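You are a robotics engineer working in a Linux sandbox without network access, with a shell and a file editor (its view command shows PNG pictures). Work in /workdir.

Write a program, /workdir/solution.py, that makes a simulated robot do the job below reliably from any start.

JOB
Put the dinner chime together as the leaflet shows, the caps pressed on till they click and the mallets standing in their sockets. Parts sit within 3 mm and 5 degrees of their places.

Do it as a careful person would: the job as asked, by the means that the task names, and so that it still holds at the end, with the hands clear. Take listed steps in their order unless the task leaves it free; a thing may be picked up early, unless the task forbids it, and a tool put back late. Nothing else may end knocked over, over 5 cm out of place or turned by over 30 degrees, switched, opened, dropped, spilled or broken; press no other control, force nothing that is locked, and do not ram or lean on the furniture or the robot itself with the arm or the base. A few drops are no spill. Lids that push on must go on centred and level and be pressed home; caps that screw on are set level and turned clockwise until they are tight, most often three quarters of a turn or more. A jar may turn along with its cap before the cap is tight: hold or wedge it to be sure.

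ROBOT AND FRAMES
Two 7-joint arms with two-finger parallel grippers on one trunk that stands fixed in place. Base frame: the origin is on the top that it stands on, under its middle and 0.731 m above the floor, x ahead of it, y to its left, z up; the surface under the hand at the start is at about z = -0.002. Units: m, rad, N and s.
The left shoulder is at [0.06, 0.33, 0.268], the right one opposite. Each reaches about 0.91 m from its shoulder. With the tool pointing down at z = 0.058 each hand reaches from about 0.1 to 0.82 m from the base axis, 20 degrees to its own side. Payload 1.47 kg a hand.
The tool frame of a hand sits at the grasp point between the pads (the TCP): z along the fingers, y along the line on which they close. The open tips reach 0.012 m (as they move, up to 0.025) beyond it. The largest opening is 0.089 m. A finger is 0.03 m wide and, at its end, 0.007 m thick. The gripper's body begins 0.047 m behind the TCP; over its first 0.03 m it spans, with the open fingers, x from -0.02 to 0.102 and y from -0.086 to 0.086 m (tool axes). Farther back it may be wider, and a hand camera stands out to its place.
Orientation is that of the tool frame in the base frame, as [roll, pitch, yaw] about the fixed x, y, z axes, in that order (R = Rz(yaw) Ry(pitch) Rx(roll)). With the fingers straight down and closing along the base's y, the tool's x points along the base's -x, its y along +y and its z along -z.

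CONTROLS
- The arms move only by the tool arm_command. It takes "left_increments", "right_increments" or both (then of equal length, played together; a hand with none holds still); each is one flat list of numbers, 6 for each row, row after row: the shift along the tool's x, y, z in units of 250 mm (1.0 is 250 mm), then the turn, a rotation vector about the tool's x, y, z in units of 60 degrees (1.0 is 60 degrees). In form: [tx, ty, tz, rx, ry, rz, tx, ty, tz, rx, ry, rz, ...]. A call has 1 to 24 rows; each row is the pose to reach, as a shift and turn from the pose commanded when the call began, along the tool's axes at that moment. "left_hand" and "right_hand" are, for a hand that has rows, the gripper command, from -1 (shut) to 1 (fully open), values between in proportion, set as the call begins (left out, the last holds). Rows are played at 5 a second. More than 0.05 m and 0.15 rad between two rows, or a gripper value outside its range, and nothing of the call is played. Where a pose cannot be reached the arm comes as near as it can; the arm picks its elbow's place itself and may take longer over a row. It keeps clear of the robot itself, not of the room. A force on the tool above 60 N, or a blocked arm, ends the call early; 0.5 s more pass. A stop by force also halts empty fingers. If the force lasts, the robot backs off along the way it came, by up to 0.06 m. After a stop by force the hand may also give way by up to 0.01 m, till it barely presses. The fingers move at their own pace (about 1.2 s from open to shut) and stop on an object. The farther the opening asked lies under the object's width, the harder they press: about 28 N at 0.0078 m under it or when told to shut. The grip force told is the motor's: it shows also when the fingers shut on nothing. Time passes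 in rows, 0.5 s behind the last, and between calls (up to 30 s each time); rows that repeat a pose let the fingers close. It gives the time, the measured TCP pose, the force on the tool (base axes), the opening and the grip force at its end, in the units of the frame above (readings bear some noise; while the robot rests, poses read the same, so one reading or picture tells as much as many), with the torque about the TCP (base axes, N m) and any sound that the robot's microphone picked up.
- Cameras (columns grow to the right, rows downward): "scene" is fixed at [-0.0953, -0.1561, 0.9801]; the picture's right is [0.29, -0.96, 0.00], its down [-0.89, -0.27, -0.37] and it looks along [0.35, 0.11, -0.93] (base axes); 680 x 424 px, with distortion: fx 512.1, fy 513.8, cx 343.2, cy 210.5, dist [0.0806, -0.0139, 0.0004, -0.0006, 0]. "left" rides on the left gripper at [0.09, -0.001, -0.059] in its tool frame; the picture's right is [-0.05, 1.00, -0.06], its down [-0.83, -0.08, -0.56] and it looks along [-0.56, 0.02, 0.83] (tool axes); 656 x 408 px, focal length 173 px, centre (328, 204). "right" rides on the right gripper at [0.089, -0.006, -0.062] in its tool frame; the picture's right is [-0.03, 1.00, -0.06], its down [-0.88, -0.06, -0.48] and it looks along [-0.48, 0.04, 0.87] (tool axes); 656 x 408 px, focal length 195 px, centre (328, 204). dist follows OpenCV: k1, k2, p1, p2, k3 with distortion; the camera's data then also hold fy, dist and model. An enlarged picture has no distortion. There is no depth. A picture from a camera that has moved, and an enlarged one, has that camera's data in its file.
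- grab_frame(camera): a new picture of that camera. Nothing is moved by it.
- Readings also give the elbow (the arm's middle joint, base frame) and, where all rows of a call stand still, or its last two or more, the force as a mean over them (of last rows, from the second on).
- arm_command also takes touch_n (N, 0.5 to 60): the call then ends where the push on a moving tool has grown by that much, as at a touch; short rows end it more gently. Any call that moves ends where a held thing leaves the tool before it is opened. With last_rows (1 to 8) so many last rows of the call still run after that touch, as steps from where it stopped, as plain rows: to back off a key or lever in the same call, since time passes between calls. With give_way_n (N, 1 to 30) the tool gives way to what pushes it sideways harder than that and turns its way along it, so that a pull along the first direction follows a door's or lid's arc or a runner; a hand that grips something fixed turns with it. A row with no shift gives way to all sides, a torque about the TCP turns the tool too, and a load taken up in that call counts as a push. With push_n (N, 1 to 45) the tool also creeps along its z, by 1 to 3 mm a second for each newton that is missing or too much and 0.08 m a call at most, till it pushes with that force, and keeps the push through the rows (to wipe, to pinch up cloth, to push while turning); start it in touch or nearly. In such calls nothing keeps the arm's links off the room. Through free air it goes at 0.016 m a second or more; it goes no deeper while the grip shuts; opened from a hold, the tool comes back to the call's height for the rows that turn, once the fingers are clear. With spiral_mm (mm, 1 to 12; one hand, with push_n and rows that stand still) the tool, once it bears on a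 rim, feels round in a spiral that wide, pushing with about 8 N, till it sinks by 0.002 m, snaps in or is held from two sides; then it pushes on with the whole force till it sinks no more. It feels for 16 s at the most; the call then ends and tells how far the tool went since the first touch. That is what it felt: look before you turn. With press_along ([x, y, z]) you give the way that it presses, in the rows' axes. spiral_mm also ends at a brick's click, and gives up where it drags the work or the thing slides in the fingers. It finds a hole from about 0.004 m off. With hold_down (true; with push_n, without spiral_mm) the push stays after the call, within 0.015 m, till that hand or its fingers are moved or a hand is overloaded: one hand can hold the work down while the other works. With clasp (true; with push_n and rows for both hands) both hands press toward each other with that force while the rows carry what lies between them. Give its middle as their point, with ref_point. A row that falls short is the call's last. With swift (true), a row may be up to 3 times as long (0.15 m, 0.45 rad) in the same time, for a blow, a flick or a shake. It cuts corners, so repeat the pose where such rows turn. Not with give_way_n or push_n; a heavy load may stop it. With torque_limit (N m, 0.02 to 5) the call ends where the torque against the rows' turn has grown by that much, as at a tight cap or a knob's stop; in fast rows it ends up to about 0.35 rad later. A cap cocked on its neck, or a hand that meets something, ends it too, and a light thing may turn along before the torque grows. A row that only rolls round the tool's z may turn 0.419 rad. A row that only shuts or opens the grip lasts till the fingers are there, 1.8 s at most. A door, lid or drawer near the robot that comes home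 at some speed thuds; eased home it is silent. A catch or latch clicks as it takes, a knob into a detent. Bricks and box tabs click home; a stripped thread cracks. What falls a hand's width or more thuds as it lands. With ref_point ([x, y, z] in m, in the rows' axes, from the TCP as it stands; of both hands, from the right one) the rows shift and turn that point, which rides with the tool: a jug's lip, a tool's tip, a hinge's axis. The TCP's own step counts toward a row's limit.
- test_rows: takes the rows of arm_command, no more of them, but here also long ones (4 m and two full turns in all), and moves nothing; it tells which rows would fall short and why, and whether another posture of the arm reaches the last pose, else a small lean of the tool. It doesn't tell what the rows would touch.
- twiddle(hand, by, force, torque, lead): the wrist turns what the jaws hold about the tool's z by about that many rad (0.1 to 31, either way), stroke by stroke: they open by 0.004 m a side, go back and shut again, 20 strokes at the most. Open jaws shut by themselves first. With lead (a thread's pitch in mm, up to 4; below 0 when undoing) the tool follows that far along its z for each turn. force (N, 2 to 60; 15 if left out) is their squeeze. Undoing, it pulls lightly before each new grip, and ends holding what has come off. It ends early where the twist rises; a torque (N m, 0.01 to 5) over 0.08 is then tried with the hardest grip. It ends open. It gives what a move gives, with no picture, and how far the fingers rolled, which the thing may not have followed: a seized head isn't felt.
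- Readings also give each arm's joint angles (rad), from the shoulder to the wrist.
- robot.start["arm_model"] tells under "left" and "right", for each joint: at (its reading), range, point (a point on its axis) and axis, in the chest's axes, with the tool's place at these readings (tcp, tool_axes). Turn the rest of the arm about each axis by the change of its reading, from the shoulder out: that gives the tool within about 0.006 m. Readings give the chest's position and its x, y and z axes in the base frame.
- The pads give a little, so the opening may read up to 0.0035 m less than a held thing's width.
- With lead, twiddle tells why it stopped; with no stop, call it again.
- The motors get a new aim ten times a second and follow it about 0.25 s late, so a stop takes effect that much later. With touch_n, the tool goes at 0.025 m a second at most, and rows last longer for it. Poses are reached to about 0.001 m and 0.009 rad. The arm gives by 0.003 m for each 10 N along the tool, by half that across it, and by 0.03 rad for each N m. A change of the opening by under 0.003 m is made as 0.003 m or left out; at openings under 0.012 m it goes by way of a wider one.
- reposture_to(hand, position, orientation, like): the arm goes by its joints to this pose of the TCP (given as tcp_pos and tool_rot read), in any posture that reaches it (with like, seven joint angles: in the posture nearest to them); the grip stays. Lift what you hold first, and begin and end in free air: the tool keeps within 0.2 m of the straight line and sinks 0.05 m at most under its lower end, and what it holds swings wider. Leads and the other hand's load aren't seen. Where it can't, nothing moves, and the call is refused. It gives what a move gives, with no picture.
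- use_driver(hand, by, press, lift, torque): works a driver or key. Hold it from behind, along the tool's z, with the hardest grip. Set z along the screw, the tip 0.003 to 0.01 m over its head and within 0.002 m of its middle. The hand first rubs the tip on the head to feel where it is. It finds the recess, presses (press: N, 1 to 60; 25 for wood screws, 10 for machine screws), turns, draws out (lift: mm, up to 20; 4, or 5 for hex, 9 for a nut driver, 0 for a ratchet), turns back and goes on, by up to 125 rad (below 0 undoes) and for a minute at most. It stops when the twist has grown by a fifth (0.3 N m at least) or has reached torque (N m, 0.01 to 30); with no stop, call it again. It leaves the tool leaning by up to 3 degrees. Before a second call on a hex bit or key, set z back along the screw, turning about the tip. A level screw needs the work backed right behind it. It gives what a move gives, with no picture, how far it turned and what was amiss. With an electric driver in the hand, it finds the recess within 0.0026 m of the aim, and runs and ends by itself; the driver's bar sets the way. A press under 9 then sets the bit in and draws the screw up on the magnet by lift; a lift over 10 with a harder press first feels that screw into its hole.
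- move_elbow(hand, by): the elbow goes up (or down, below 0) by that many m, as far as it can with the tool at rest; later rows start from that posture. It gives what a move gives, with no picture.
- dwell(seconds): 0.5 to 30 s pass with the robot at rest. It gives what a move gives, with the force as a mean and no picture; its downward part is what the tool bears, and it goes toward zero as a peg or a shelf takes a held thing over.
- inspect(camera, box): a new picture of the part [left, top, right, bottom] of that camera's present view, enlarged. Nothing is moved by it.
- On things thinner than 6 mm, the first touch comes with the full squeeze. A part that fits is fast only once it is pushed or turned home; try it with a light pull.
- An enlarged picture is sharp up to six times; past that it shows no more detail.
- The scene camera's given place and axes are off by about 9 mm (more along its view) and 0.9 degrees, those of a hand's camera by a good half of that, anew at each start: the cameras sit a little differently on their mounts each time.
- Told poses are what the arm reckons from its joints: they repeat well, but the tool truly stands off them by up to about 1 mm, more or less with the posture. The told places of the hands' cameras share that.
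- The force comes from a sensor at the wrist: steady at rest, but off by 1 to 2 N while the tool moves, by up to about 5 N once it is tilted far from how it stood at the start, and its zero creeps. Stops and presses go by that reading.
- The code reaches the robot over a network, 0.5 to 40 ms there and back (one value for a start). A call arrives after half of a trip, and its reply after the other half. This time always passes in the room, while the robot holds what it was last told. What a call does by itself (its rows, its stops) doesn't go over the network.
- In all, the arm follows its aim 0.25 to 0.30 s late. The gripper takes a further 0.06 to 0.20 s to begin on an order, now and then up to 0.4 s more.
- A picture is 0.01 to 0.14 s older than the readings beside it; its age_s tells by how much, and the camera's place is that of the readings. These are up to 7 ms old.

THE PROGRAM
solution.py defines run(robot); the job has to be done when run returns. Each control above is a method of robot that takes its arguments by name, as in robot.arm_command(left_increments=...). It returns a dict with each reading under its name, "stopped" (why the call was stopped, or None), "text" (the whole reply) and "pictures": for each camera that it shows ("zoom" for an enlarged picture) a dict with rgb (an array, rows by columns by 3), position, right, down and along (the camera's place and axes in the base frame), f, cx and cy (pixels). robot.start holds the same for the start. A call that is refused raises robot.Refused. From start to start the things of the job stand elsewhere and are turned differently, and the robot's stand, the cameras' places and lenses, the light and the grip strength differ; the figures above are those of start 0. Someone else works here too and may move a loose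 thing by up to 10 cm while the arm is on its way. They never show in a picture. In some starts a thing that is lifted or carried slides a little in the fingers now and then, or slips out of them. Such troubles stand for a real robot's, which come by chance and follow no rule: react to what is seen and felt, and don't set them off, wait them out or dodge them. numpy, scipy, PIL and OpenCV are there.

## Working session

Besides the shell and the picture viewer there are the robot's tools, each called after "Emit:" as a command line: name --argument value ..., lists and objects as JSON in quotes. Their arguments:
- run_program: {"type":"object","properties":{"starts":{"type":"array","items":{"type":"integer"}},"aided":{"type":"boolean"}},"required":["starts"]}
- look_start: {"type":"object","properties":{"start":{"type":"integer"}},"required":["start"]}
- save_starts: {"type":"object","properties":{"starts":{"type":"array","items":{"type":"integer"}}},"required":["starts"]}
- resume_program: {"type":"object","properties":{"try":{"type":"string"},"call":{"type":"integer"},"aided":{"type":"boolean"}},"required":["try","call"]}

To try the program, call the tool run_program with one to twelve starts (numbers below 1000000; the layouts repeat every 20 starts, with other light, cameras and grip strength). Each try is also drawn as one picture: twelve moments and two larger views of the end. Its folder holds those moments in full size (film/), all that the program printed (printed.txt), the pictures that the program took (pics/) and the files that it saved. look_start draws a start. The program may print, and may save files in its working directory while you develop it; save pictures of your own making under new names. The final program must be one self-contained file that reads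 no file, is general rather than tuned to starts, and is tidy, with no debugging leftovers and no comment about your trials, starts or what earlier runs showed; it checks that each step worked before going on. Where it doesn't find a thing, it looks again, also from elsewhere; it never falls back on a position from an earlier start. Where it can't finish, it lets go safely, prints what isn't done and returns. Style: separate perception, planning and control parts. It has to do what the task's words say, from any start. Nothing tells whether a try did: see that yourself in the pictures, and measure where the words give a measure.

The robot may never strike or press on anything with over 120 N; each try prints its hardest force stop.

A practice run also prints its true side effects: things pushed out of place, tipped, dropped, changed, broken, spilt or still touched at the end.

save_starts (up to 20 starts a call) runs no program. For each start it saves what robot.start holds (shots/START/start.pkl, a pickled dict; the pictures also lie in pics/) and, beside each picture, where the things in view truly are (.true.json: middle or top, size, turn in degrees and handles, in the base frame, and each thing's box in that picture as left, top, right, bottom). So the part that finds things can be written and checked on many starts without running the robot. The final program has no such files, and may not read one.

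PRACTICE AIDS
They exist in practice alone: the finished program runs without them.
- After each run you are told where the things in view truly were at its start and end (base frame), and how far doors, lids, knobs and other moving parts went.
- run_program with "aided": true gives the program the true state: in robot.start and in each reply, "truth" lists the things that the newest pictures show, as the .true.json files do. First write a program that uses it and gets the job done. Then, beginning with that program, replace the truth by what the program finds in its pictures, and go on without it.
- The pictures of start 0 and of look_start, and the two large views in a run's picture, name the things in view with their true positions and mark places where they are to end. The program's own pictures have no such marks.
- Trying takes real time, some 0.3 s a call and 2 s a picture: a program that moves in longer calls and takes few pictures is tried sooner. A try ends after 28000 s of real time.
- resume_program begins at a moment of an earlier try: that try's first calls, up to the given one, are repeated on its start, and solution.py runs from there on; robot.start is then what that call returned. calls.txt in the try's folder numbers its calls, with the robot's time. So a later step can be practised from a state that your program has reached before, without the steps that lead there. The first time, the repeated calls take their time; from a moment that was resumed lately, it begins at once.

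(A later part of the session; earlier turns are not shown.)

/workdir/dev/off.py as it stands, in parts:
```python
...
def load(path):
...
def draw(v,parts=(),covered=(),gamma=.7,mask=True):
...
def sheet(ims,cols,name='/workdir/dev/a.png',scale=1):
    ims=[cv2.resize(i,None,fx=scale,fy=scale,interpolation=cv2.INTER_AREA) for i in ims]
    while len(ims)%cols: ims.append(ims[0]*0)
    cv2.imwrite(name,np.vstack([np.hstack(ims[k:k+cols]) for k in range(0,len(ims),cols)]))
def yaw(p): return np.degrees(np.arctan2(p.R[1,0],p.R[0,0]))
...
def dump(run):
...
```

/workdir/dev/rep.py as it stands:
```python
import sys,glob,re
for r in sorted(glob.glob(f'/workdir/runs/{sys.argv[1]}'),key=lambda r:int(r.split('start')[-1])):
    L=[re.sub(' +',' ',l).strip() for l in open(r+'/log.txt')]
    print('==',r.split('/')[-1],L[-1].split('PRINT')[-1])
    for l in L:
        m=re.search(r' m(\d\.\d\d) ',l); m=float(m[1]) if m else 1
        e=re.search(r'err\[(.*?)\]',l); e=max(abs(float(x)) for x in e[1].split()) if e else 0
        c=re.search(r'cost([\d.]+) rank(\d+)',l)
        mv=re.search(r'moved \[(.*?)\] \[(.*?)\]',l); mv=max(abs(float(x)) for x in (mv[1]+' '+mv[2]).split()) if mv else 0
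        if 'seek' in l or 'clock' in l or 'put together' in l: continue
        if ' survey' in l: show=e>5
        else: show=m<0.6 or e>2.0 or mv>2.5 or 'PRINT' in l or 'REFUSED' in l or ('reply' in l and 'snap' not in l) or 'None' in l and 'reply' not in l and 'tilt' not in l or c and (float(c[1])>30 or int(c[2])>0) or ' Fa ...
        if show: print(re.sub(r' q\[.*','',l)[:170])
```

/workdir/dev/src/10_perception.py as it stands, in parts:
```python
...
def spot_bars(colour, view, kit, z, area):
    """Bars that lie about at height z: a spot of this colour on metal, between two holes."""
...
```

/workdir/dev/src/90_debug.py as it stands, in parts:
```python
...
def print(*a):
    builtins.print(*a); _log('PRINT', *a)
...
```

```bash
cd /workdir/dev && python rep.py '010_start[234]' | cut -c1-200
```

```text
== 010_start2  clock 1584 calls 743 views 230 cpu 543
120.6 c90 v34 survey left cap m0.79 at[368. 328.9 12.2] err[ 39. 434.9 12.2] tilt89.0/0
140.8 c100 v37 survey left cap m0.74 at[370. 328.6 13. ] err[ 41. 434.6 13. ] tilt91.2/0
163.6 c115 v42 survey left cap m0.87 at[334.2 79.5 34.9] err[ 5.2 185.5 34.9] tilt89.6/0
163.6 c115 v42 survey left cap m0.85 at[329.4 127.7 34.1] err[ 0.4 233.7 34.1] tilt90.1/0
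163.6 c115 v42 survey left cap m0.84 at[340. 30.5 34.8] err[ 11. 136.5 34.8] tilt87.9/0
163.6 c115 v42 survey left cap m0.79 at[344.4 -18.7 34.1] err[15.4 87.3 34.1] tilt93.0/0
163.6 c115 v42 survey left cap m0.74 at[300.5 232.9 6.7] err[102.5 320.9 6.7] tilt90.3/0
203.3 c123 v44 choose left cost116.8 rank0 [304.3 413.4 27.6] h-170 tilt-0 roll1 top122
251.0 c152 v50 PRINT While fitting the yellow bar: it is no longer where it was seen.
260.6 c159 v52 examine None
272.9 c168 v55 survey left cap m0.79 at[344.4 -18.7 34.1] err[15.4 87.3 34.1] tilt93.0/0
280.8 c174 v57 choose left cost31.6 rank0 [302.6 351.5 32.4] h-180 tilt-12 roll0 top124
320.6 c197 v62 examine None
334.6 c207 v65 survey left cap m0.79 at[344.4 -18.7 34.1] err[15.4 87.3 34.1] tilt93.0/0
342.3 c212 v67 examine None
362.3 c227 v72 survey left cap m0.81 at[340.2 30.4 36. ] err[ 11.2 136.4 36. ] tilt87.9/0
362.3 c227 v72 survey left cap m0.80 at[344.9 -17.5 36.6] err[15.9 88.5 36.6] tilt87.4/0
362.3 c227 v72 survey left cap m0.76 at[348. 293. -1.6] err[ 19. 399. -1.6] tilt89.7/0
362.3 c227 v72 survey left cap m0.74 at[372.4 286.1 9.5] err[ 43.4 392.1 9.5] tilt89.0/0
362.3 c227 v72 survey left cap m0.71 at[349. 282.9 12.5] err[ 20. 388.9 12.5] tilt89.1/0
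362.3 c227 v72 survey left cap m0.71 at[300.9 233.1 6. ] err[102.9 321.1 6. ] tilt91.5/0
362.3 c227 v72 survey left cap m0.70 at[373.8 284.4 21.3] err[ 44.8 390.4 21.3] tilt88.7/0
439.1 c257 v79 examine None
453.2 c267 v82 survey left cap m0.80 at[344.9 -17.5 36.6] err[15.9 88.5 36.6] tilt87.4/0
461.1 c272 v84 examine None
481.2 c287 v89 survey left cap m0.79 at[345.2 -17.9 35.2] err[16.2 88.1 35.2] tilt88.4/0
518.1 c293 v91 examine None
542.4 c309 v96 survey right cap m0.79 at[345.7 -18.3 36.1] err[16.7 87.7 36.1] tilt0.0/0
542.4 c309 v96 survey right cap m0.76 at[ 412.2 -533.2 -2.7] err[ -16.8 -367.2 -8.7] tilt89.0/0
542.4 c309 v96 survey right cap m0.74 at[ 332.9 -107.8 -10.8] err[ 3.9 -1.8 -10.8] tilt0.0/0
542.4 c309 v96 survey right cap m0.71 at[434. -71.1 -13. ] err[ 5. 94.9 -19. ] tilt90.2/0
586.8 c321 v99 survey left cap m0.79 at[345.7 -18.3 36.1] err[16.7 87.7 36.1] tilt0.0/0
586.8 c321 v99 survey left cap m0.74 at[ 332.9 -107.8 -10.8] err[ 3.9 -1.8 -10.8] tilt0.0/0
586.8 c321 v99 survey left cap m0.71 at[434. -71.1 -13. ] err[ 5. 94.9 -19. ] tilt90.2/0
602.5 c326 v101 examine None
620.3 c337 v104 survey right mallet m0.77 at[ 290. -256.2 74.4] err[-6. 23.2 63.5] tilt90.0/90 tall0.797/0.988
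620.3 c337 v104 survey right cap m0.78 at[346. -17.3 33.7] err[17. 88.7 33.7] tilt92.4/0
620.3 c337 v104 PRINT While fitting the blue bar: it is not to be found.
646.5 c348 v107 survey left cap m0.73 at[ 98.7 271.1 2.2] err[-99.3 359.1 2.2] tilt91.3/0
646.5 c348 v107 survey left cap m0.78 at[346. -17.3 33.7] err[17. 88.7 33.7] tilt92.4/0
654.5 c353 v109 examine None
674.6 c368 v114 survey left cap m0.79 at[344.8 -18.5 33.9] err[15.8 87.5 33.9] tilt92.6/0
704.4 c374 v116 examine None
728.5 c390 v121 survey right cap m0.86 at[345.3 -18.4 36. ] err[16.3 87.6 36. ] tilt85.7/0
728.5 c390 v121 survey right cap m0.78 at[ 411.7 -533.3 -1.3] err[ -17.3 -367.3 -7.3] tilt89.1/0
728.5 c390 v121 survey right cap m0.72 at[ 332.6 -107.6 -10.6] err[ 3.6 -1.6 -10.6] tilt0.0/0
771.6 c402 v124 survey left cap m0.86 at[345.3 -18.4 36. ] err[16.3 87.6 36. ] tilt85.7/0
771.6 c402 v124 survey left cap m0.72 at[ 332.6 -107.6 -10.6] err[ 3.6 -1.6 -10.6] tilt0.0/0
787.8 c407 v126 examine None
805.7 c418 v129 survey right mallet m0.76 at[ 289.9 -256.2 74.6] err[-6. 23.2 63.7] tilt89.9/90 tall0.798/0.988
805.7 c418 v129 survey right cap m0.78 at[345.7 -18.4 35.5] err[16.7 87.6 35.5] tilt93.1/0
805.7 c418 v129 PRINT While fitting the blue bar: it is not to be found.
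832.9 c429 v132 survey left cap m0.78 at[345.7 -18.4 35.5] err[16.7 87.6 35.5] tilt93.1/0
840.6 c434 v134 examine None
860.8 c449 v139 survey left cap m0.79 at[344.6 -18.7 34.1] err[15.6 87.3 34.1] tilt92.7/0
895.9 c455 v141 examine None
920.2 c471 v146 survey right cap m0.80 at[345.5 -18.4 36.8] err[16.5 87.6 36.8] tilt0.0/0
920.2 c471 v146 survey right cap m0.76 at[ 412. -533.5 -4.4] err[ -17. -367.5 -10.4] tilt89.8/0
920.2 c471 v146 survey right cap m0.75 at[ 319.8 -152.9 43.6] err[ 5.8 16.1 37.6] tilt0.0/0
963.1 c483 v149 survey left cap m0.80 at[345.5 -18.4 36.8] err[16.5 87.6 36.8] tilt0.0/0
979.1 c488 v151 examine None
997.0 c499 v154 survey right mallet m0.76 at[ 289.9 -256.5 74.6] err[-6. 23. 63.6] tilt90.0/90 tall0.798/0.988
997.0 c499 v154 survey right cap m0.76 at[345. -17.8 34.9] err[16. 88.2 34.9] tilt87.0/0
997.0 c499 v154 PRINT While fitting the blue bar: it is not to be found.
1024.2 c510 v157 survey left cap m0.76 at[345. -17.8 34.9] err[16. 88.2 34.9] tilt87.0/0
1032.5 c515 v159 examine None
1052.6 c530 v164 survey left cap m0.79 at[344.7 -18.8 33.8] err[15.7 87.2 33.8] tilt92.8/0
1084.8 c536 v166 examine None
1109.0 c552 v171 survey right cap m0.83 at[345.4 -18.5 35.8] err[16.4 87.5 35.8] tilt85.6/0
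1109.0 c552 v171 survey right cap m0.79 at[ 412.6 -533.7 -3.6] err[ -16.4 -367.7 -9.6] tilt89.6/0
1109.0 c552 v171 survey right cap m0.71 at[ 332.6 -107.6 -10.3] err[ 3.6 -1.6 -10.3] tilt0.0/0
1153.3 c564 v174 survey left cap m0.83 at[345.4 -18.5 35.8] err[16.4 87.5 35.8] tilt85.6/0
1153.3 c564 v174 survey left cap m0.71 at[ 332.6 -107.6 -10.3] err[ 3.6 -1.6 -10.3] tilt0.0/0
1168.9 c569 v176 examine None
1186.8 c580 v179 survey right mallet m0.77 at[ 290.1 -256.4 74.9] err[-6. 23. 63.9] tilt90.0/90 tall0.796/0.988
1186.8 c580 v179 survey right cap m0.75 at[345.7 -18.3 35.2] err[16.7 87.7 35.2] tilt92.5/0
1186.8 c580 v179 PRINT While fitting the blue bar: it is not to be found.
1213.8 c591 v182 survey left cap m0.75 at[345.7 -18.3 35.2] err[16.7 87.7 35.2] tilt92.5/0
1221.2 c596 v184 examine None
1241.2 c611 v189 survey left cap m0.79 at[344.9 -17.6 37. ] err[15.9 88.4 37. ] tilt87.5/0
1241.2 c611 v189 survey left cap m0.72 at[301. 232.5 7.2] err[103. 320.5 7.2] tilt90.9/0
1274.6 c617 v191 examine None
1298.7 c633 v196 survey right cap m0.82 at[346. -17.9 35.7] err[17. 88.1 35.7] tilt87.4/0
1298.7 c633 v196 survey right cap m0.77 at[ 412.3 -533.5 -3.5] err[ -16.7 -367.5 -9.5] tilt89.3/0
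1298.7 c633 v196 survey right cap m0.73 at[ 332.7 -107.3 -10.4] err[ 3.7 -1.3 -10.4] tilt0.0/0
1343.5 c645 v199 survey left cap m0.82 at[346. -17.9 35.7] err[17. 88.1 35.7] tilt87.4/0
1343.5 c645 v199 survey left cap m0.73 at[ 332.7 -107.3 -10.4] err[ 3.7 -1.3 -10.4] tilt0.0/0
1361.0 c650 v201 examine None
1378.8 c661 v204 survey right mallet m0.77 at[ 290.1 -256.4 74.3] err[-5.9 23. 63.4] tilt89.9/90 tall0.797/0.988
1378.8 c661 v204 survey right cap m0.78 at[346.2 -16.7 32.6] err[17.2 89.3 32.6] tilt92.3/0
1378.8 c661 v204 PRINT While fitting the blue bar: it is not to be found.
1406.7 c672 v207 survey left cap m0.72 at[ 99.3 270.2 6.2] err[-98.7 358.2 6.2] tilt91.0/0
1406.7 c672 v207 survey left cap m0.78 at[346.2 -16.7 32.6] err[17.2 89.3 32.6] tilt92.3/0
1415.3 c677 v209 examine None
1435.3 c692 v214 survey left cap m0.80 at[344.8 -18.5 36.6] err[15.8 87.5 36.6] tilt90.9/0
1435.3 c692 v214 survey left cap m0.72 at[300.5 232.7 7.2] err[102.5 320.7 7.2] tilt89.5/0
1467.0 c698 v216 examine None
1491.1 c714 v221 survey right cap m0.84 at[345.4 -18.3 36. ] err[16.4 87.7 36. ] tilt85.7/0
1491.1 c714 v221 survey right cap m0.78 at[ 332. -106.8 -10.1] err[ 3. -0.8 -10.1] tilt89.7/0
1491.1 c714 v221 survey right cap m0.78 at[ 412.8 -534. -3.1] err[ -16.2 -368. -9.1] tilt89.4/0
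1535.3 c726 v224 survey left cap m0.84 at[345.4 -18.3 36. ] err[16.4 87.7 36. ] tilt85.7/0
1535.3 c726 v224 survey left cap m0.78 at[ 332. -106.8 -10.1] err[ 3. -0.8 -10.1] tilt89.7/0
1552.0 c731 v226 examine None
1569.9 c742 v229 survey right mallet m0.81 at[ 289.4 -256.3 74.2] err[-6.5 23.2 63.2] tilt90.0/90 tall0.797/0.988
1569.9 c742 v229 survey right cap m0.76 at[346. -17.1 33.5] err[17. 88.9 33.5] tilt92.3/0
1569.9 c742 v229 PRINT While fitting the blue bar: it is not to be found.
1569.9 c742 v229 PRINT Stopping: fitting the blue bar has failed 6 times.
1583.7 c743 v229 PRINT Not done: the blue bar is not in its place; the cap of the red bar is not in its place; the cap of the yellow bar is not in its place; the cap of t
== 010_start3  clock 1433 calls 762 views 199 cpu 368
286.4 c200 v58 choose right cost5.2 rank1 [ 209.1 -136.5 23.7] h0 tilt0 roll0 top96
302.7 c209 v60 held cap m1.00 at[299.4 165.7 89.3] err[ 0.4 -0.3 0.3] tilt3.8/0 moved [-0.5 0.2 0.5] [-0. -3.7 0. ] w14.3/15.7
355.1 c246 v65 held cap m0.70 at[297.1 120.7 94.8] err[0.1 5.7 4.8] tilt1.0/0 moved [ 6.3 0. -4.8] [-0.1 -1.1 0. ] w14.3/15.7
356.3 c249 v67 held cap m1.00 at[298.3 109. 85.8] err[0.3 1. 0.8] tilt6.0/1 moved [-5.2 -0. 3.9] [ 0. -5.8 -0. ] w14.3/15.7
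389.2 c279 v72 choose right cost3.6 rank1 [ 270.5 -153.1 29.7] h0 tilt0 roll0 top101
405.2 c288 v74 held cap m1.00 at[297.1 63. 88.5] err[ 0.1 -0. -0.5] tilt4.6/0 moved [-0.1 0. 0.5] [-0. -4.9 -0. ] w14.3/15.7
439.6 c314 v78 PRINT While fitting the cap of the blue bar: it is no longer where it was seen.
445.1 c319 v80 examine None
487.9 c346 v87 held cap m1.00 at[296.1 11.7 89.1] err[ 0.1 -0.3 0.1] tilt4.5/0 moved [-0.3 -0. 0.3] [ 0. -4.6 -0. ] w14.3/15.7
525.4 c375 v92 examine mallet m0.78 at[ 267.7 -201.4 22.7] err[2.3 0.9 7.9] tilt90.6/90 tall1.020/1.062
537.0 c381 v93 PRINT While fitting the first mallet: it is no longer where it was seen.
572.2 c401 v97 held mallet m0.45 at[322.8 -19.9 58.4] err[-0.6 0.2 1.2] tilt0.3/0 tall1.060/1.062 moved [1.4 0.3 0.3] [-0. 0.4 -0. ] w7.6/7.8
610.4 c425 v102 held mallet m0.51 at[244.8 -28. 56.9] err[-0.8 -0.1 0.7] tilt0.7/0 tall1.060/1.062 moved [0.9 0.3 0.5] [-0.1 0.4 -0.1] w7.6/7.8
616.8 c430 v103 reply None {'right hand out of reach, approached as far as the arm can': 'row 3 (row 3: the arm would meet the other arm; short by 0.015 m and 0.0 rad)'}
617.5 c431 v103 reply None {'right hand out of reach, approached as far as the arm can': 'row 1 (row 1: the arm would meet the other arm; short by 0.014 m and 0.0 rad)'}
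618.3 c432 v103 reply None {'right hand out of reach, approached as far as the arm can': 'row 1 (row 1: the arm would meet the other arm; short by 0.014 m and 0.0 rad)'}
618.3 c432 v103 PRINT While fitting the second mallet: the right arm did not get to its pose.
654.7 c457 v111 survey right cap m0.75 at[ 405.7 -570.5 -7.4] err[ 108.7 -582.5 -73.4] tilt88.0/0
654.7 c457 v111 survey right cap m0.74 at[ 405.1 -569.5 -2.9] err[ 108.1 -581.5 -68.9] tilt87.8/0
704.9 c474 v116 survey left cap m0.71 at[343.9 144.5 -0.9] err[ 43.9 -21.5 -66.9] tilt89.5/0
772.9 c497 v122 PRINT While fitting the second mallet: it is not to be found.
816.9 c523 v130 survey right cap m0.74 at[ 404.4 -569. -2.9] err[ 107.4 -581. -68.9] tilt87.7/0
867.5 c540 v135 survey left cap m0.75 at[301.3 100. 50.2] err[ 3.3 -15. -15.8] tilt91.0/0
867.5 c540 v135 survey left cap m0.75 at[345.2 139.8 7.1] err[ 45.2 -26.2 -58.9] tilt0.0/0
867.5 c540 v135 survey left cap m0.72 at[303.7 151.6 49.4] err[ 3.7 -14.4 -16.6] tilt0.0/0
867.5 c540 v135 survey left cap m0.72 at[340.6 146.8 -8. ] err[ 40.6 -19.2 -74. ] tilt88.7/0
904.7 c552 v138 survey right cap m0.75 at[301.3 100. 50.2] err[ 3.3 -15. -15.8] tilt91.0/0
930.1 c563 v141 PRINT While fitting the second mallet: it is not to be found.
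975.7 c589 v149 survey right cap m0.74 at[ 406.5 -571.5 -9.6] err[ 109.5 -583.5 -75.6] tilt88.3/0
975.7 c589 v149 survey right cap m0.73 at[ 404.4 -569.2 -3.7] err[ 107.4 -581.2 -69.7] tilt87.6/0
1024.7 c606 v154 survey left cap m0.74 at[278.5 152.1 22.1] err[-21.5 -13.9 -43.9] tilt89.5/0
1024.7 c606 v154 survey left cap m0.72 at[344.8 141. 12.8] err[ 44.8 -25. -53.2] tilt0.0/0
1092.6 c629 v160 PRINT While fitting the second mallet: it is not to be found.
1138.8 c655 v168 survey right cap m0.76 at[ 403.3 -567.6 2.7] err[ 106.3 -579.6 -63.3] tilt87.7/0
1138.8 c655 v168 survey right cap m0.71 at[186.3 -55. -8.4] err[-110.7 -67. -74.4] tilt89.6/0
1188.8 c672 v173 survey left cap m0.74 at[301.2 98.8 50.9] err[ 3.2 -16.2 -15.1] tilt0.0/0
1188.8 c672 v173 survey left cap m0.72 at[344.4 144. 3.3] err[ 44.4 -22. -62.7] tilt89.4/0
1188.8 c672 v173 survey left cap m0.71 at[186.3 -55. -8.4] err[-110.7 -67. -74.4] tilt89.6/0
1230.5 c684 v176 survey right cap m0.74 at[301.2 98.8 50.9] err[ 3.2 -16.2 -15.1] tilt0.0/0
1256.6 c695 v179 survey left cap m0.72 at[303.4 159.4 49.8] err[ 3.4 -6.6 -16.2] tilt0.0/0
1256.6 c695 v179 PRINT While fitting the second mallet: it is not to be found.
1303.6 c721 v187 survey right cap m0.74 at[ 405.3 -570.2 -5.7] err[ 108.3 -582.2 -71.7] tilt87.9/0
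1420.5 c761 v198 survey left cap m0.74 at[303.8 158.5 48. ] err[ 3.8 -7.5 -18. ] tilt0.0/0
1420.5 c761 v198 survey left cap m0.72 at[344.2 145.6 -10.7] err[ 44.2 -20.4 -76.7] tilt89.8/0
1420.5 c761 v198 PRINT While fitting the second mallet: it is not to be found.
1420.5 c761 v198 PRINT Stopping: fitting the second mallet has failed 6 times.
== 010_start4  clock 1367 calls 918 views 202 cpu 373
204.8 c144 v46 examine None
224.4 c158 v51 examine None
245.1 c174 v56 survey left cap m0.81 at[287.9 3.9 38.4] err[ 82.9 140.9 31.4] tilt0.0/0
245.1 c174 v56 survey left cap m0.81 at[335.2 11.5 38.1] err[130.2 148.5 31.1] tilt87.9/0
274.0 c180 v58 examine None
297.1 c196 v63 survey right cap m0.94 at[334.8 11.8 37.5] err[129.8 148.8 30.5] tilt93.4/0
297.1 c196 v63 survey right cap m0.90 at[288.2 3.7 37.4] err[ 83.2 140.7 30.4] tilt90.7/0
297.1 c196 v63 survey right cap m0.78 at[378.3 -70.4 24.5] err[-26.7 136.6 12.5] tilt89.3/0
297.1 c196 v63 survey right cap m0.76 at[361.2 -69.4 53.5] err[-43.8 137.6 41.5] tilt90.1/0
297.1 c196 v63 survey right cap m0.76 at[ 392.4 -544.3 -9.5] err[ -12.6 -337.3 -21.5] tilt90.7/0
297.1 c196 v63 survey right cap m0.75 at[395.3 -71.6 -3.1] err[ -9.7 135.4 -15.1] tilt87.6/0
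297.1 c196 v63 survey right cap m0.71 at[360.3 -73.6 23.9] err[-44.7 133.4 11.9] tilt90.2/0
340.4 c208 v66 survey left cap m0.78 at[334.1 12. 38.5] err[129.1 149. 31.5] tilt86.5/0
340.4 c208 v66 survey left cap m0.78 at[378.3 -70.4 24.5] err[-26.7 136.6 12.5] tilt89.3/0
340.4 c208 v66 survey left cap m0.76 at[361.2 -69.4 53.5] err[-43.8 137.6 41.5] tilt90.1/0
340.4 c208 v66 survey left cap m0.75 at[395.3 -71.6 -3.1] err[ -9.7 135.4 -15.1] tilt87.6/0
340.4 c208 v66 survey left cap m0.71 at[360.3 -73.6 23.9] err[-44.7 133.4 11.9] tilt90.2/0
357.4 c213 v68 examine None
373.9 c224 v71 survey right cap m0.79 at[334.7 11.8 38. ] err[129.7 148.8 31. ] tilt86.9/0
373.9 c224 v71 survey right cap m0.74 at[288.8 5.8 35.6] err[ 83.8 142.8 28.6] tilt93.1/0
373.9 c224 v71 PRINT While fitting the green bar: it is not to be found.
403.9 c235 v74 survey left cap m0.71 at[ 91.9 285.4 9. ] err[-113.1 422.4 2. ] tilt89.4/0
412.2 c240 v76 examine None
432.9 c256 v81 survey left cap m0.86 at[287.6 4. 38.7] err[ 82.6 141. 31.7] tilt0.0/0
432.9 c256 v81 survey left cap m0.85 at[334.7 12.1 38.3] err[129.7 149.1 31.3] tilt85.4/0
465.0 c262 v83 examine None
488.1 c278 v88 survey right cap m0.94 at[335. 11.9 37.3] err[130. 148.9 30.3] tilt93.6/0
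488.1 c278 v88 survey right cap m0.91 at[288. 4. 37.9] err[ 83. 141. 30.9] tilt0.0/0
488.1 c278 v88 survey right cap m0.79 at[359. -69. 57.2] err[-46. 138. 45.2] tilt90.0/0
488.1 c278 v88 survey right cap m0.77 at[ 394.6 -545.8 -8.3] err[ -10.4 -338.8 -20.3] tilt91.3/0
488.1 c278 v88 survey right cap m0.74 at[396. -72. -4.5] err[ -9. 135. -16.5] tilt88.2/0
536.6 c290 v91 survey left cap m0.78 at[334.1 11.6 37.9] err[129.1 148.6 30.9] tilt86.5/0
536.6 c290 v91 survey left cap m0.79 at[359. -69. 57.2] err[-46. 138. 45.2] tilt90.0/0
536.6 c290 v91 survey left cap m0.74 at[396. -72. -4.5] err[ -9. 135. -16.5] tilt88.2/0
555.7 c295 v93 examine None
572.2 c306 v96 survey right cap m0.79 at[334.3 10.9 38.9] err[129.3 147.9 31.9] tilt87.5/0
572.2 c306 v96 survey right cap m0.71 at[287.7 5.4 35.9] err[ 82.7 142.4 28.9] tilt90.0/0
572.2 c306 v96 PRINT While fitting the green bar: it is not to be found.
608.8 c322 v101 examine None
629.5 c338 v106 survey left cap m0.86 at[288.4 4. 37.9] err[ 83.4 141. 30.9] tilt89.7/0
629.5 c338 v106 survey left cap m0.82 at[335.2 11.3 38.3] err[130.2 148.3 31.3] tilt87.9/0
657.9 c344 v108 examine None
681.0 c360 v113 survey right cap m0.92 at[288.1 3.9 38.6] err[ 83.1 140.9 31.6] tilt0.0/0
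681.0 c360 v113 survey right cap m0.90 at[334.9 10.9 38.7] err[129.9 147.9 31.7] tilt86.4/0
681.0 c360 v113 survey right cap m0.71 at[395.1 -71.6 -3.9] err[ -9.9 135.4 -15.9] tilt87.7/0
724.2 c372 v116 survey left cap m0.78 at[334.2 11.7 38. ] err[129.2 148.7 31. ] tilt86.6/0
724.2 c372 v116 survey left cap m0.71 at[395.1 -71.6 -3.9] err[ -9.9 135.4 -15.9] tilt87.7/0
741.0 c377 v118 examine None
757.5 c388 v121 survey right cap m0.74 at[287.8 5.2 36.5] err[ 82.8 142.2 29.5] tilt91.1/0
757.5 c388 v121 survey right cap m0.74 at[335.4 11.7 37.7] err[130.4 148.7 30.7] tilt93.3/0
757.5 c388 v121 survey right cap m0.72 at[334. 6.6 45.5] err[129. 143.6 38.5] tilt91.0/0
757.5 c388 v121 PRINT While fitting the green bar: it is not to be found.
795.0 c404 v126 examine None
815.7 c420 v131 survey left cap m0.84 at[287.8 3.7 38.6] err[ 82.8 140.7 31.6] tilt0.0/0
815.7 c420 v131 survey left cap m0.82 at[334.6 12.1 39. ] err[129.6 149.1 32. ] tilt85.2/0
846.8 c426 v133 examine None
870.0 c442 v138 survey right cap m0.91 at[288. 3.9 38.8] err[ 83. 140.9 31.8] tilt0.0/0
870.0 c442 v138 survey right cap m0.91 at[335. 11.9 38.1] err[130. 148.9 31.1] tilt93.6/0
870.0 c442 v138 survey right cap m0.73 at[ 390.4 -542.8 -5.1] err[ -14.6 -335.8 -17.1] tilt88.8/0
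916.4 c454 v141 survey left cap m0.78 at[335.3 11.5 37.6] err[130.3 148.5 30.6] tilt93.7/0
932.1 c459 v143 examine None
948.6 c470 v146 survey right cap m0.78 at[334.5 11.6 38. ] err[129.5 148.6 31. ] tilt87.1/0
948.6 c470 v146 survey right cap m0.77 at[288.8 5.2 36.5] err[ 83.8 142.2 29.5] tilt92.9/0
948.6 c470 v146 PRINT While fitting the green bar: it is not to be found.
985.3 c486 v151 examine None
1006.0 c502 v156 survey left cap m0.84 at[287.9 3.6 38.7] err[ 82.9 140.6 31.7] tilt0.0/0
1006.0 c502 v156 survey left cap m0.84 at[335.1 11.4 38.8] err[130.1 148.4 31.8] tilt87.8/0
1137.9 c575 v173 track True box m0.58 at[276.1 1.6 38.2] err[ 1.1 -0.4 -0.2] tilt0.0/0 dyaw0.1
1183.4 c606 v177 held cap m1.00 at[235.1 37.5 80. ] err[ 0.1 -0.5 -1. ] tilt3.4/0 moved [-1.1 -0.2 0.8] [ 0. -3.3 -0. ] w13.1/14.6
1187.8 c612 v179 held cap m1.00 at[235.1 37.5 81. ] err[ 0.1 -0.5 -0. ] tilt6.5/9 moved [ 0. -0.2 -0.9] [ 0.1 -3.2 0. ] w14.4/14.6
1352.9 c730 v200 held mallet m0.49 at[357.6 71.4 54.6] err[-0.1 0.4 0.4] tilt0.6/0 tall0.873/0.875 moved [ 0.9 -0.4 0.1] [0.1 0.6 0.2] w7.2/7.3
1360.9 c766 v201 PRINT While fitting the second mallet: the right arm finds no pose in reach.
1360.9 c796 v201 PRINT While fitting the second mallet: the right arm finds no pose in reach.
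1360.9 c826 v201 PRINT While fitting the second mallet: the right arm finds no pose in reach.
1360.9 c856 v201 PRINT While fitting the second mallet: the right arm finds no pose in reach.
1360.9 c886 v201 PRINT While fitting the second mallet: the right arm finds no pose in reach.
1360.9 c916 v201 PRINT While fitting the second mallet: the right arm finds no pose in reach.
1360.9 c916 v201 PRINT Stopping: fitting the second mallet has failed 6 times.
1365.2 c917 v201 reply None {'right hand out of reach, approached as far as the arm can': 'row 1 (row 1: the arm would meet the other arm; short by 0.037 m and 0.0 rad)'}
1367.3 c918 v201 reply stopped in row 8 (right hand): the force on the tool passed its limit at 87 N (the readings are from after the stop); the commanded pose is now the
1367.3 c918 v201 PRINT While clearing the hands away: the right arm was stopped on its way.
1367.3 c918 v201 PRINT Not done: the second mallet is not in its place.
```

```bash
cd /workdir && ls runs/010_start4 runs/010_start4/film; cat shots/4/pics/000_scene.true.json | python -c "
import json,sys
d=json.load(sys.stdin)
for t in (d if isinstance(d,list) else d.get('things',d)): print(t)
" | cut -c1-220; du -sh runs; df -h /workdir | tail -1
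```

```text
runs/010_start4:
calls.txt
dump.pkl
film
film.png
log.txt
pics
printed.txt
solution.py

runs/010_start4/film:
00_0s.png
01_49s.png
02_83s.png
03_134s.png
04_196s.png
05_267s.png
06_396s.png
07_523s.png
08_749s.png
09_1085s.png
10_1203s.png
11_1367s.png
{'name': 'chime box', 'centre': [0.275, 0.001, 0.03], 'size': [0.223, 0.163, 0.06], 'yaw': 9.0, 'tilt': 0, 'foot_top_z': [0.0, 0.06], 'box': [314, 145, 423, 266]}
{'name': 'red spot tone bar', 'centre': [0.32, 0.243, 0.017], 'size': [0.027, 0.174, 0.007], 'yaw': 95.0, 'tilt': 0, 'foot_top_z': [0.013, 0.02], 'box': [268, 96, 319, 164]}
{'name': 'yellow spot tone bar', 'centre': [0.316, 0.291, 0.017], 'size': [0.027, 0.154, 0.007], 'yaw': 93.0, 'tilt': 0, 'foot_top_z': [0.013, 0.02], 'box': [251, 90, 300, 150]}
{'name': 'green spot tone bar', 'centre': [0.313, 0.343, 0.017], 'size': [0.027, 0.137, 0.007], 'yaw': 92.0, 'tilt': 0, 'foot_top_z': [0.013, 0.02], 'box': [234, 83, 280, 136]}
{'name': 'blue spot tone bar', 'centre': [0.326, 0.197, 0.017], 'size': [0.027, 0.123, 0.007], 'yaw': -81.0, 'tilt': 0, 'foot_top_z': [0.013, 0.02], 'box': [294, 113, 328, 164]}
{'name': 'chime mallet', 'centre': [0.318, -0.256, 0.018], 'size': [0.022, 0.022, 0.14], 'yaw': -91.0, 'tilt': 90, 'foot_top_z': [0.005, 0.031], 'box': [462, 227, 502, 282]}
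{'name': 'chime mallet', 'centre': [0.317, -0.307, 0.018], 'size': [0.022, 0.022, 0.14], 'yaw': -91.0, 'tilt': 90, 'foot_top_z': [0.005, 0.031], 'box': [482, 240, 522, 297]}
{'name': 'bar cap', 'centre': [0.203, -0.184, 0.007], 'size': [0.015, 0.015, 0.013], 'yaw': 39.0, 'tilt': 0, 'foot_top_z': [0.0, 0.013], 'box': [418, 276, 425, 284]}
{'name': 'bar cap', 'centre': [0.205, -0.137, 0.007], 'size': [0.015, 0.015, 0.013], 'yaw': -143.0, 'tilt': 0, 'foot_top_z': [0.0, 0.013], 'box': [401, 263, 408, 270]}
{'name': 'bar cap', 'centre': [0.245, -0.227, 0.012], 'size': [0.015, 0.015, 0.013], 'yaw': -99.0, 'tilt': 0, 'foot_top_z': [0.005, 0.019], 'box': [446, 271, 453, 279]}
{'name': 'bar cap', 'centre': [0.405, -0.207, 0.012], 'size': [0.015, 0.015, 0.013], 'yaw': -10.0, 'tilt': 0, 'foot_top_z': [0.005, 0.019], 'box': [477, 206, 485, 214]}
{'name': 'mallet tray', 'centre': [0.324, -0.257, 0.01], 'size': [0.174, 0.198, 0.019], 'yaw': -91.0, 'tilt': 0, 'foot_top_z': [0.0, 0.019], 'box': [422, 195, 542, 316]}
{'name': 'yellow t-shirt', 'centre': [0.464, -0.457, 0.032], 'corners': [[0.356, -0.505, 0.011], [0.415, -0.545, 0.033], [0.553, -0.389, 0.006], [0.509, -0.364, 0.009]], 'top_z': 0.104, 'own_corners': [[0.457, -0.384, 0.
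{'name': 'clothes basket', 'centre': [0.455, -0.455, 0.034], 'size': [0.271, 0.186, 0.069], 'yaw': -178.0, 'tilt': 0, 'foot_top_z': [0.0, 0.069], 'box': [527, 209, 681, 335]}
{'name': 'leaflet', 'centre': [0.552, 0.008, 0.114], 'size': [0.373, 0.18, 0.229], 'yaw': -88.0, 'tilt': 0, 'foot_top_z': [0.0, 0.229], 'box': [347, -11, 558, 182]}
{'name': 'bar tray', 'centre': [0.318, 0.267, 0.007], 'size': [0.213, 0.213, 0.013], 'yaw': -85.0, 'tilt': 0, 'foot_top_z': [0.0, 0.013], 'box': [220, 71, 348, 187]}
1.2G	runs
/dev/vda        252G  2.6G   79G   4% /
```

```bash
cd /workdir/dev && grep -v survey ../runs/010_start4/log.txt | tail -200 | uniq -f 3 | awk '!s[substr($0,18,80)]++' | tail -22 | sed 's/  */ /g' | cut -c1-260
```

```text
1340.5 c722 v198 feel False of-49.5 z80.2 w16.7 F[-1.6 0.4 0.1]
1343.1 c724 v199 feel False of-40.0 z40.3 w16.7 F[-1.3 0.3 0. ]
1346.4 c726 v199 picked; hover fit mallet m0.65 at[ 247.5 -305.3 19.2] err[0.3 0.6 0.6] tilt90.5/90 tall0.873/0.875
1346.4 c727 v199 choose right cost1.6 rank0 [338.3 82.9 91.8] h148 tilt62 roll-0 top145 q[ 1.1 0.1 -0.9 2.5 -0. 1.1 0.2]
1352.9 c730 v200 held mallet m0.49 at[357.6 71.4 54.6] err[-0.1 0.4 0.4] tilt0.6/0 tall0.873/0.875 moved [ 0.9 -0.4 0.1] [0.1 0.6 0.2] w7.2/7.3
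1352.9 c731 v201 track True box m1.00 at[275.6 2.1 38.2] err[ 0.6 0.1 -0.2] tilt0.0/0 dyaw0.3
1356.3 c733 v201 feel True of-34.9 z92.0 w7.2 F[-1.1 -0.1 0.7]
1359.6 c735 v201 SEATED the first mallet
1360.9 c737 v201 short: right hand would fall short: row 1, 2, 3 (row 1: the arm would meet the other arm; short by 0.048 m and 0.0 rad; another posture of the arm reaches the last pos
1360.9 c762 v201 short: right hand would fall short: row 1, 2, 3, 4 (row 1: the arm would meet the other arm; short by 0.071 m and 0.0 rad; another posture of the arm reaches the last 
1360.9 c766 v201 PRINT While fitting the second mallet: the right arm finds no pose in reach.
1360.9 c916 v201 PRINT Stopping: fitting the second mallet has failed 6 times.
1365.2 c917 v201 reply None {'right hand out of reach, approached as far as the arm can': 'row 1 (row 1: the arm would meet the other arm; short by 0.037 m and 0.0 rad)'}
1367.3 c918 v201 reply stopped in row 8 (right hand): the force on the tool passed its limit at 87 N (the readings are from after the stop); the commanded pose is now the measured one {}
1367.3 c918 v201 PRINT While clearing the hands away: the right arm was stopped on its way.
1367.3 c918 v201 PRINT Not done: the second mallet is not in its place.
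1367.3 c918 v201 PRINT clock 1367 calls 918 views 202 cpu 373
```

View /workdir/runs/010_start4/film/11_1367s.png

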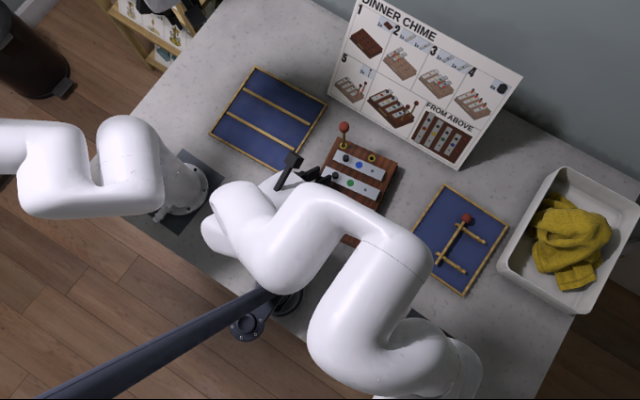

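```bash
cd /workdir/dev
cat > t6.py <<'E'
from off import *
ims=[]
for run,ks,kind in (('010_start2',(61,62),'blue'),('010_start4',(45,46),'green'),('010_start2',(49,50),'yellow')):
    d,cams,V=dump(run)
    for k in ks:
        v=V[k]; t=[t for t in v.truth if t['name'].startswith(kind+' spot')][0]
        c=np.array(t['centre']); area=(c[:2]-.05,c[:2]+.05); z=t['foot_top_z'][1]
        bars=spot_bars(kind,v,v.box,z,area)
        print(run,k,c,t['yaw'],t['tilt'],[(b.p,round(yaw(b)),round(b.match,2)) for b in bars])
        ims.append(draw(v,bars))
sheet(ims,2)
E
python t6.py
```

```text
010_start2 61 [0.324 0.256 0.009] 99.0 0 [(array([0.324, 0.256, 0.013]), 9, 1.0), (array([0.369, 0.242, 0.013]), 59, 0.33)]
010_start2 62 [0.324 0.256 0.009] 99.0 0 [(array([0.323, 0.256, 0.012]), 9, 0.94), (array([0.348, 0.236, 0.012]), 133, 0.16)]
010_start4 45 [0.313 0.343 0.017] 92.0 0 [(array([0.314, 0.343, 0.02 ]), 2, 0.99)]
010_start4 46 [0.313 0.343 0.017] 92.0 0 []
010_start2 49 [0.338 0.351 0.009] 90.0 0 [(array([0.338, 0.351, 0.013]), 0, 0.87), (array([0.356, 0.393, 0.012]), 96, 0.14), (array([0.358, 0.375, 0.007]), 82, 0.28), (array([0.357, 0.33 , 0.004]), 85, 0.26)]
010_start2 50 [0.285 0.351 0.009] 90.0 0 [(array([0.286, 0.352, 0.013]), -180, 1.0)]
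```

View /workdir/dev/a.png

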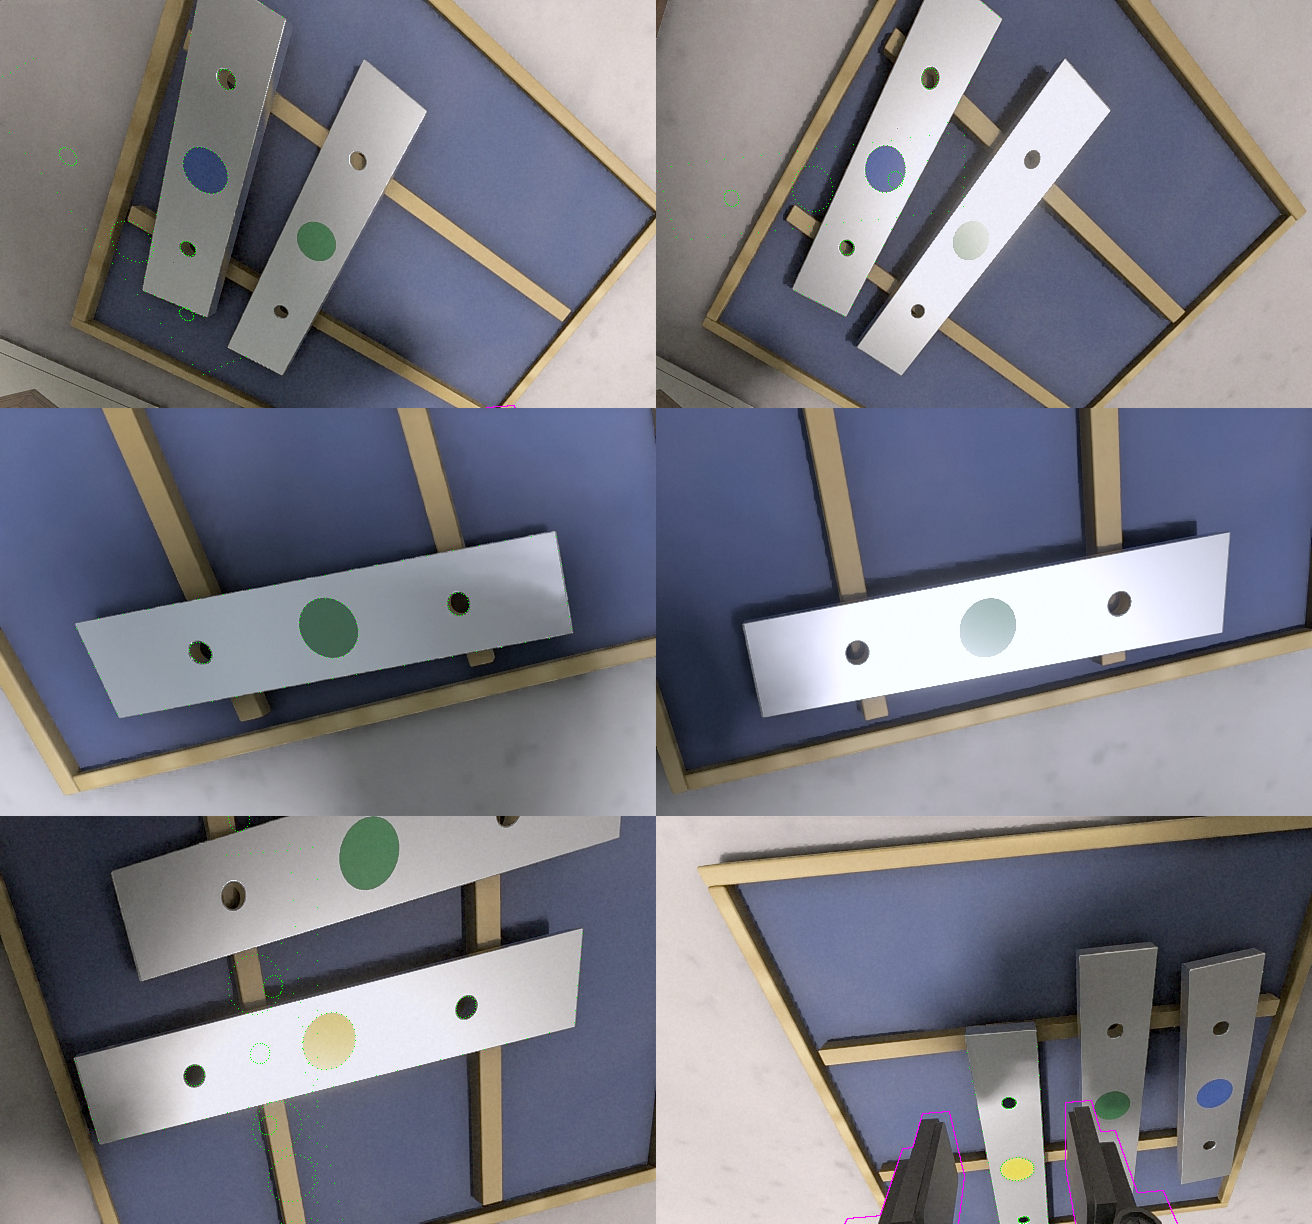

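```bash
cd /workdir/dev
for s in 1 5 6; do echo == $s; grep -v "survey.* cap \|short" ../runs/010_start$s/log.txt | grep -B2 -A9 "left the tool" | sed 's/  */ /g' | cut -c1-170 | head -26; done
```

```text
== 1
 271.3 c190 v57 picked; hover fit blue m1.00 at[390.9 237.8 20.3] err[-0.1 0.8 -0. ] tilt0.5/0 dyaw0.1
 271.3 c191 v57 choose left cost2.3 rank0 [194.5 21.7 80.5] h97 tilt-12 roll0 top115 q[ 1.9 -1. -1.6 2.4 -1. 1.3 0.8]
 273.3 c192 v57 reply stopped in row 8 (left hand): the held thing left the tool; the commanded pose is now the measured one {}
 273.3 c192 v57 PRINT While fitting the blue bar: the fingers do not hold the blue part.
 284.7 c201 v60 survey left blue m1.00 at[376.9 196.7 7.5] err[-1.1 0.8 1.1] tilt0.9/0 dyaw-0.4
 288.4 c203 v60 choose left cost1.2 rank0 [428. 265.8 121.4] h100 tilt8 roll0 top239 q[ 1.4 -1.7 -0.8 2.6 -0.7 2. -1.1]
 294.5 c207 v62 examine blue m0.91 at[377.6 196.3 6.2] err[-0.4 0.2 -0.1] tilt1.1/0 dyaw-0.4
 294.5 c208 v62 choose left cost122.9 rank0 [377.6 196.6 24.4] h-178 tilt-0 roll1 top121 q[ 1.6 -1.3 -1.4 2.5 -1.2 1.3 -0.4]
 304.3 c211 v62 feel False of-57.2 z64.1 w41.9 F[-0.5 -0.1 0.2]
 306.5 c213 v63 feel True of-40.0 z34.5 w41.9 F[-0.7 0.1 0.9]
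 307.6 c214 v63 PRINT While fitting the blue bar: the hand met something on its way down.
 309.0 c216 v63 choose left cost0.8 rank0 [300.7 234.4 120.2] h-160 tilt8 roll0 top120 q[ 1.8 -0.8 -1.5 2.6 -1.1 1. 1.2]
== 5
 149.0 c104 v37 picked; hover fit red m1.00 at[284.6 221.1 8.9] err[-0.4 0.1 -0.7] tilt0.4/0 dyaw0.4
 149.0 c105 v37 choose left cost1.2 rank0 [259.3 13.5 61.4] h2 tilt0 roll0 top92 q[ 1.5 -0.9 -1.3 2.9 -1.1 1. -1.7]
 150.1 c106 v37 reply stopped in row 4 (left hand): the held thing left the tool; the commanded pose is now the measured one {}
 150.1 c106 v37 PRINT While fitting the red bar: the fingers do not hold the red part.
 165.0 c116 v40 survey left red m1.00 at[284.7 220.2 10.3] err[-0.3 0.2 0.7] tilt0.4/0 dyaw-0.5
 165.0 c116 v40 survey left yellow m1.00 at[312.3 169.2 10.5] err[-0.7 0.1 0.9] tilt0.4/0 dyaw-0.1
 165.0 c116 v40 survey left green m1.00 at[293.9 310.4 10.1] err[-1.1 -0.5 0.5] tilt1.4/0 dyaw-0.5
 165.0 c116 v40 survey left blue m1.00 at[275.2 263.1 10.2] err[-0.8 0. 0.6] tilt1.5/0 dyaw-0.4
 169.8 c118 v40 choose left cost0.7 rank0 [362.6 242.1 137. ] h60 tilt8 roll0 top252 q[ 1. -1.3 -0.8 2.6 -0.5 1.7 -1.5]
 174.6 c122 v42 examine red m1.00 at[284.9 220.5 8.9] err[-0.1 0.5 -0.7] tilt0.4/0 dyaw-0.5
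 174.6 c123 v42 choose left cost9.7 rank0 [284.9 220.6 28.4] h12 tilt-0 roll-0 top137 q[ 1.4 -0.8 -1.1 2.6 -0.7 1.1 -1.3]
 183.2 c126 v42 feel False of-51.3 z68.4 w34.9 F[0. 0. 0.2]
--
 220.4 c152 v48 picked; hover fit yellow m1.00 at[313. 169.6 9.1] err[ 0. 0.6 -0.5] tilt0.5/0 dyaw-0.1
 220.4 c153 v48 choose left cost1.2 rank0 [261.9 -33.7 61.1] h2 tilt0 roll0 top92 q[ 1.8 -0.8 -1.4 2.8 -1.1 0.9 -1.6]
 222.9 c154 v48 reply stopped in row 11 (left hand): the held thing left the tool; the commanded pose is now the measured one {}
 222.9 c154 v48 PRINT While fitting the yellow bar: the fingers do not hold the yellow part.
 238.0 c164 v51 survey left green m1.00 at[293.9 310.6 9.3] err[-1.2 -0.3 -0.3] tilt1.0/0 dyaw-0.5
 238.0 c164 v51 survey left blue m1.00 at[275.4 263.3 10. ] err[-0.6 0.2 0.4] tilt1.2/0 dyaw-0.5
 252.9 c175 v54 reply stopped in row 7 (left hand): the arm was blocked; the commanded pose is now the measured one {}
 252.9 c175 v54 PRINT While fitting the yellow bar: the left arm was stopped on its way.
 264.4 c184 v57 survey left green m1.00 at[293.8 310.7 9.9] err[-1.2 -0.2 0.3] tilt1.8/0 dyaw-0.5
 264.4 c184 v57 survey left blue m1.00 at[275.4 263.4 10.3] err[-0.6 0.3 0.7] tilt1.5/0 dyaw-0.4
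 279.6 c195 v60 reply stopped in row 8 (left hand): the arm was blocked; the commanded pose is now the measured one {}
 279.6 c195 v60 PRINT While fitting the yellow bar: the left arm was stopped on its way.
== 6
 157.8 c106 v37 picked; hover fit red m0.99 at[303.6 176.2 14.4] err[-0.4 0.2 0.1] tilt0.4/0 dyaw-0.2
 157.8 c107 v37 choose left cost0.6 rank0 [281.7 -1.2 72.4] h175 tilt-0 roll-0 top107 q[ 1.3 -0.3 -0.8 2.9 -0.5 0.6 0.7]
 160.6 c108 v37 reply stopped in row 13 (left hand): the held thing left the tool; the commanded pose is now the measured one {}
 160.6 c108 v37 PRINT While fitting the red bar: the fingers do not hold the red part.
 172.3 c117 v40 survey left red m0.94 at[282. 59.6 0.3] err[-1.1 0.4 -0.1] tilt3.2/0 dyaw-0.5
 172.3 c117 v40 survey left yellow m1.00 at[315.9 282. 15.2] err[-1.1 0.1 0.9] tilt1.2/0 dyaw-0.2
 172.3 c117 v40 survey left green m1.00 at[314.2 227.4 14.8] err[-0.8 0.4 0.5] tilt0.3/0 dyaw-0.2
 172.3 c117 v40 survey left blue m0.99 at[290.3 109.6 14.7] err[-0.8 0.5 0.4] tilt1.6/0 dyaw0.4
 177.7 c119 v40 choose left cost1.0 rank0 [356.3 100.3 128.2] h80 tilt8 roll0 top255 q[ 1.4 -1.6 -0.8 2.5 -0.6 1.9 -1.2]
 183.8 c123 v42 examine red m0.96 at[282.3 59.6 0.2] err[-0.8 0.6 -0.1] tilt0.3/0 dyaw-0.3
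 183.8 c124 v42 choose left cost227.2 rank0 [282.3 59.7 14.5] h169 tilt0 roll0 top128 q[ 1.9 -0.7 -1.3 2.5 -0.8 0.9 -0.6]
 194.9 c128 v42 feel False of-66.9 z54.1 w42.0 F[ 0.8 -0.7 0.3]
```

```bash
cd /workdir/dev && cat > t6.py <<'E'
from off import *
ims=[]
for run,ks in (('010_start1',(61,62)),('010_start6',(41,42)),('010_start5',(52,53))):
    d,cams,V=dump(run)
    for k in ks: ims.append(draw(V[k]))
for k in (52,53,54): print(k,V[k].tool.p,d['views'][k]['joints'])
print([ (t['name'],t['centre'],t.get('size'),t.get('yaw'),t.get('tilt')) for t in V[54].truth if 'bar' not in t['name'] or 'yellow' in t['name']])
sheet(ims,2,scale=.8)
E
python t6.py; sed -n 172,177p ../runs/010_start5/calls.txt | cut -c1-400; ls ../runs/010_start5/film
```

```text
52 [0.197 0.126 0.252] [ 1.482 -1.222 -0.48   2.796 -0.375  1.264 -0.258]
53 [0.4   0.091 0.251] [ 1.965 -0.808 -1.199  2.178 -0.503  1.25  -1.082]
54 [0.436 0.326 0.252] [ 1.326 -1.002 -1.101  2.267 -0.616  1.367 -1.033]
[('chime box', [0.263, -0.069, 0.021], [0.223, 0.163, 0.062], -88.0, 0), ('yellow spot tone bar', [0.275, -0.013, 0.035], [0.027, 0.153, 0.007], 92.0, 12), ('chime mallet', [0.316, -0.285, 0.008], [0.022, 0.022, 0.143], -86.0, 90), ('chime mallet', [0.319, -0.335, 0.008], [0.022, 0.022, 0.143], -86.0, 90), ('yellow t-shirt', [0.464, -0.491, 0.023], None, None, None), ('mallet tray', [0.322, -0.285, 0.0], [0.174, 0.202, 0.019], -86.0, 0), ('clothes basket', [0.455, -0.489, 0.028], [0.273, 0.208, 0.076], -176.0, 0), ('leaflet', [0.54, -0.002, 0.107], [0.394, 0.171, 0.233], -86.0, 0)]
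172 251.1 s arm_command
173 251.1 s inspect
174 251.1 s test_rows
175 252.9 s arm_command
176 252.9 s test_rows
177 256.8 s arm_command
00_0s.png
01_18s.png
02_38s.png
03_72s.png
04_94s.png
05_119s.png
06_149s.png
07_180s.png
08_217s.png
09_274s.png
10_325s.png
11_364s.png
```

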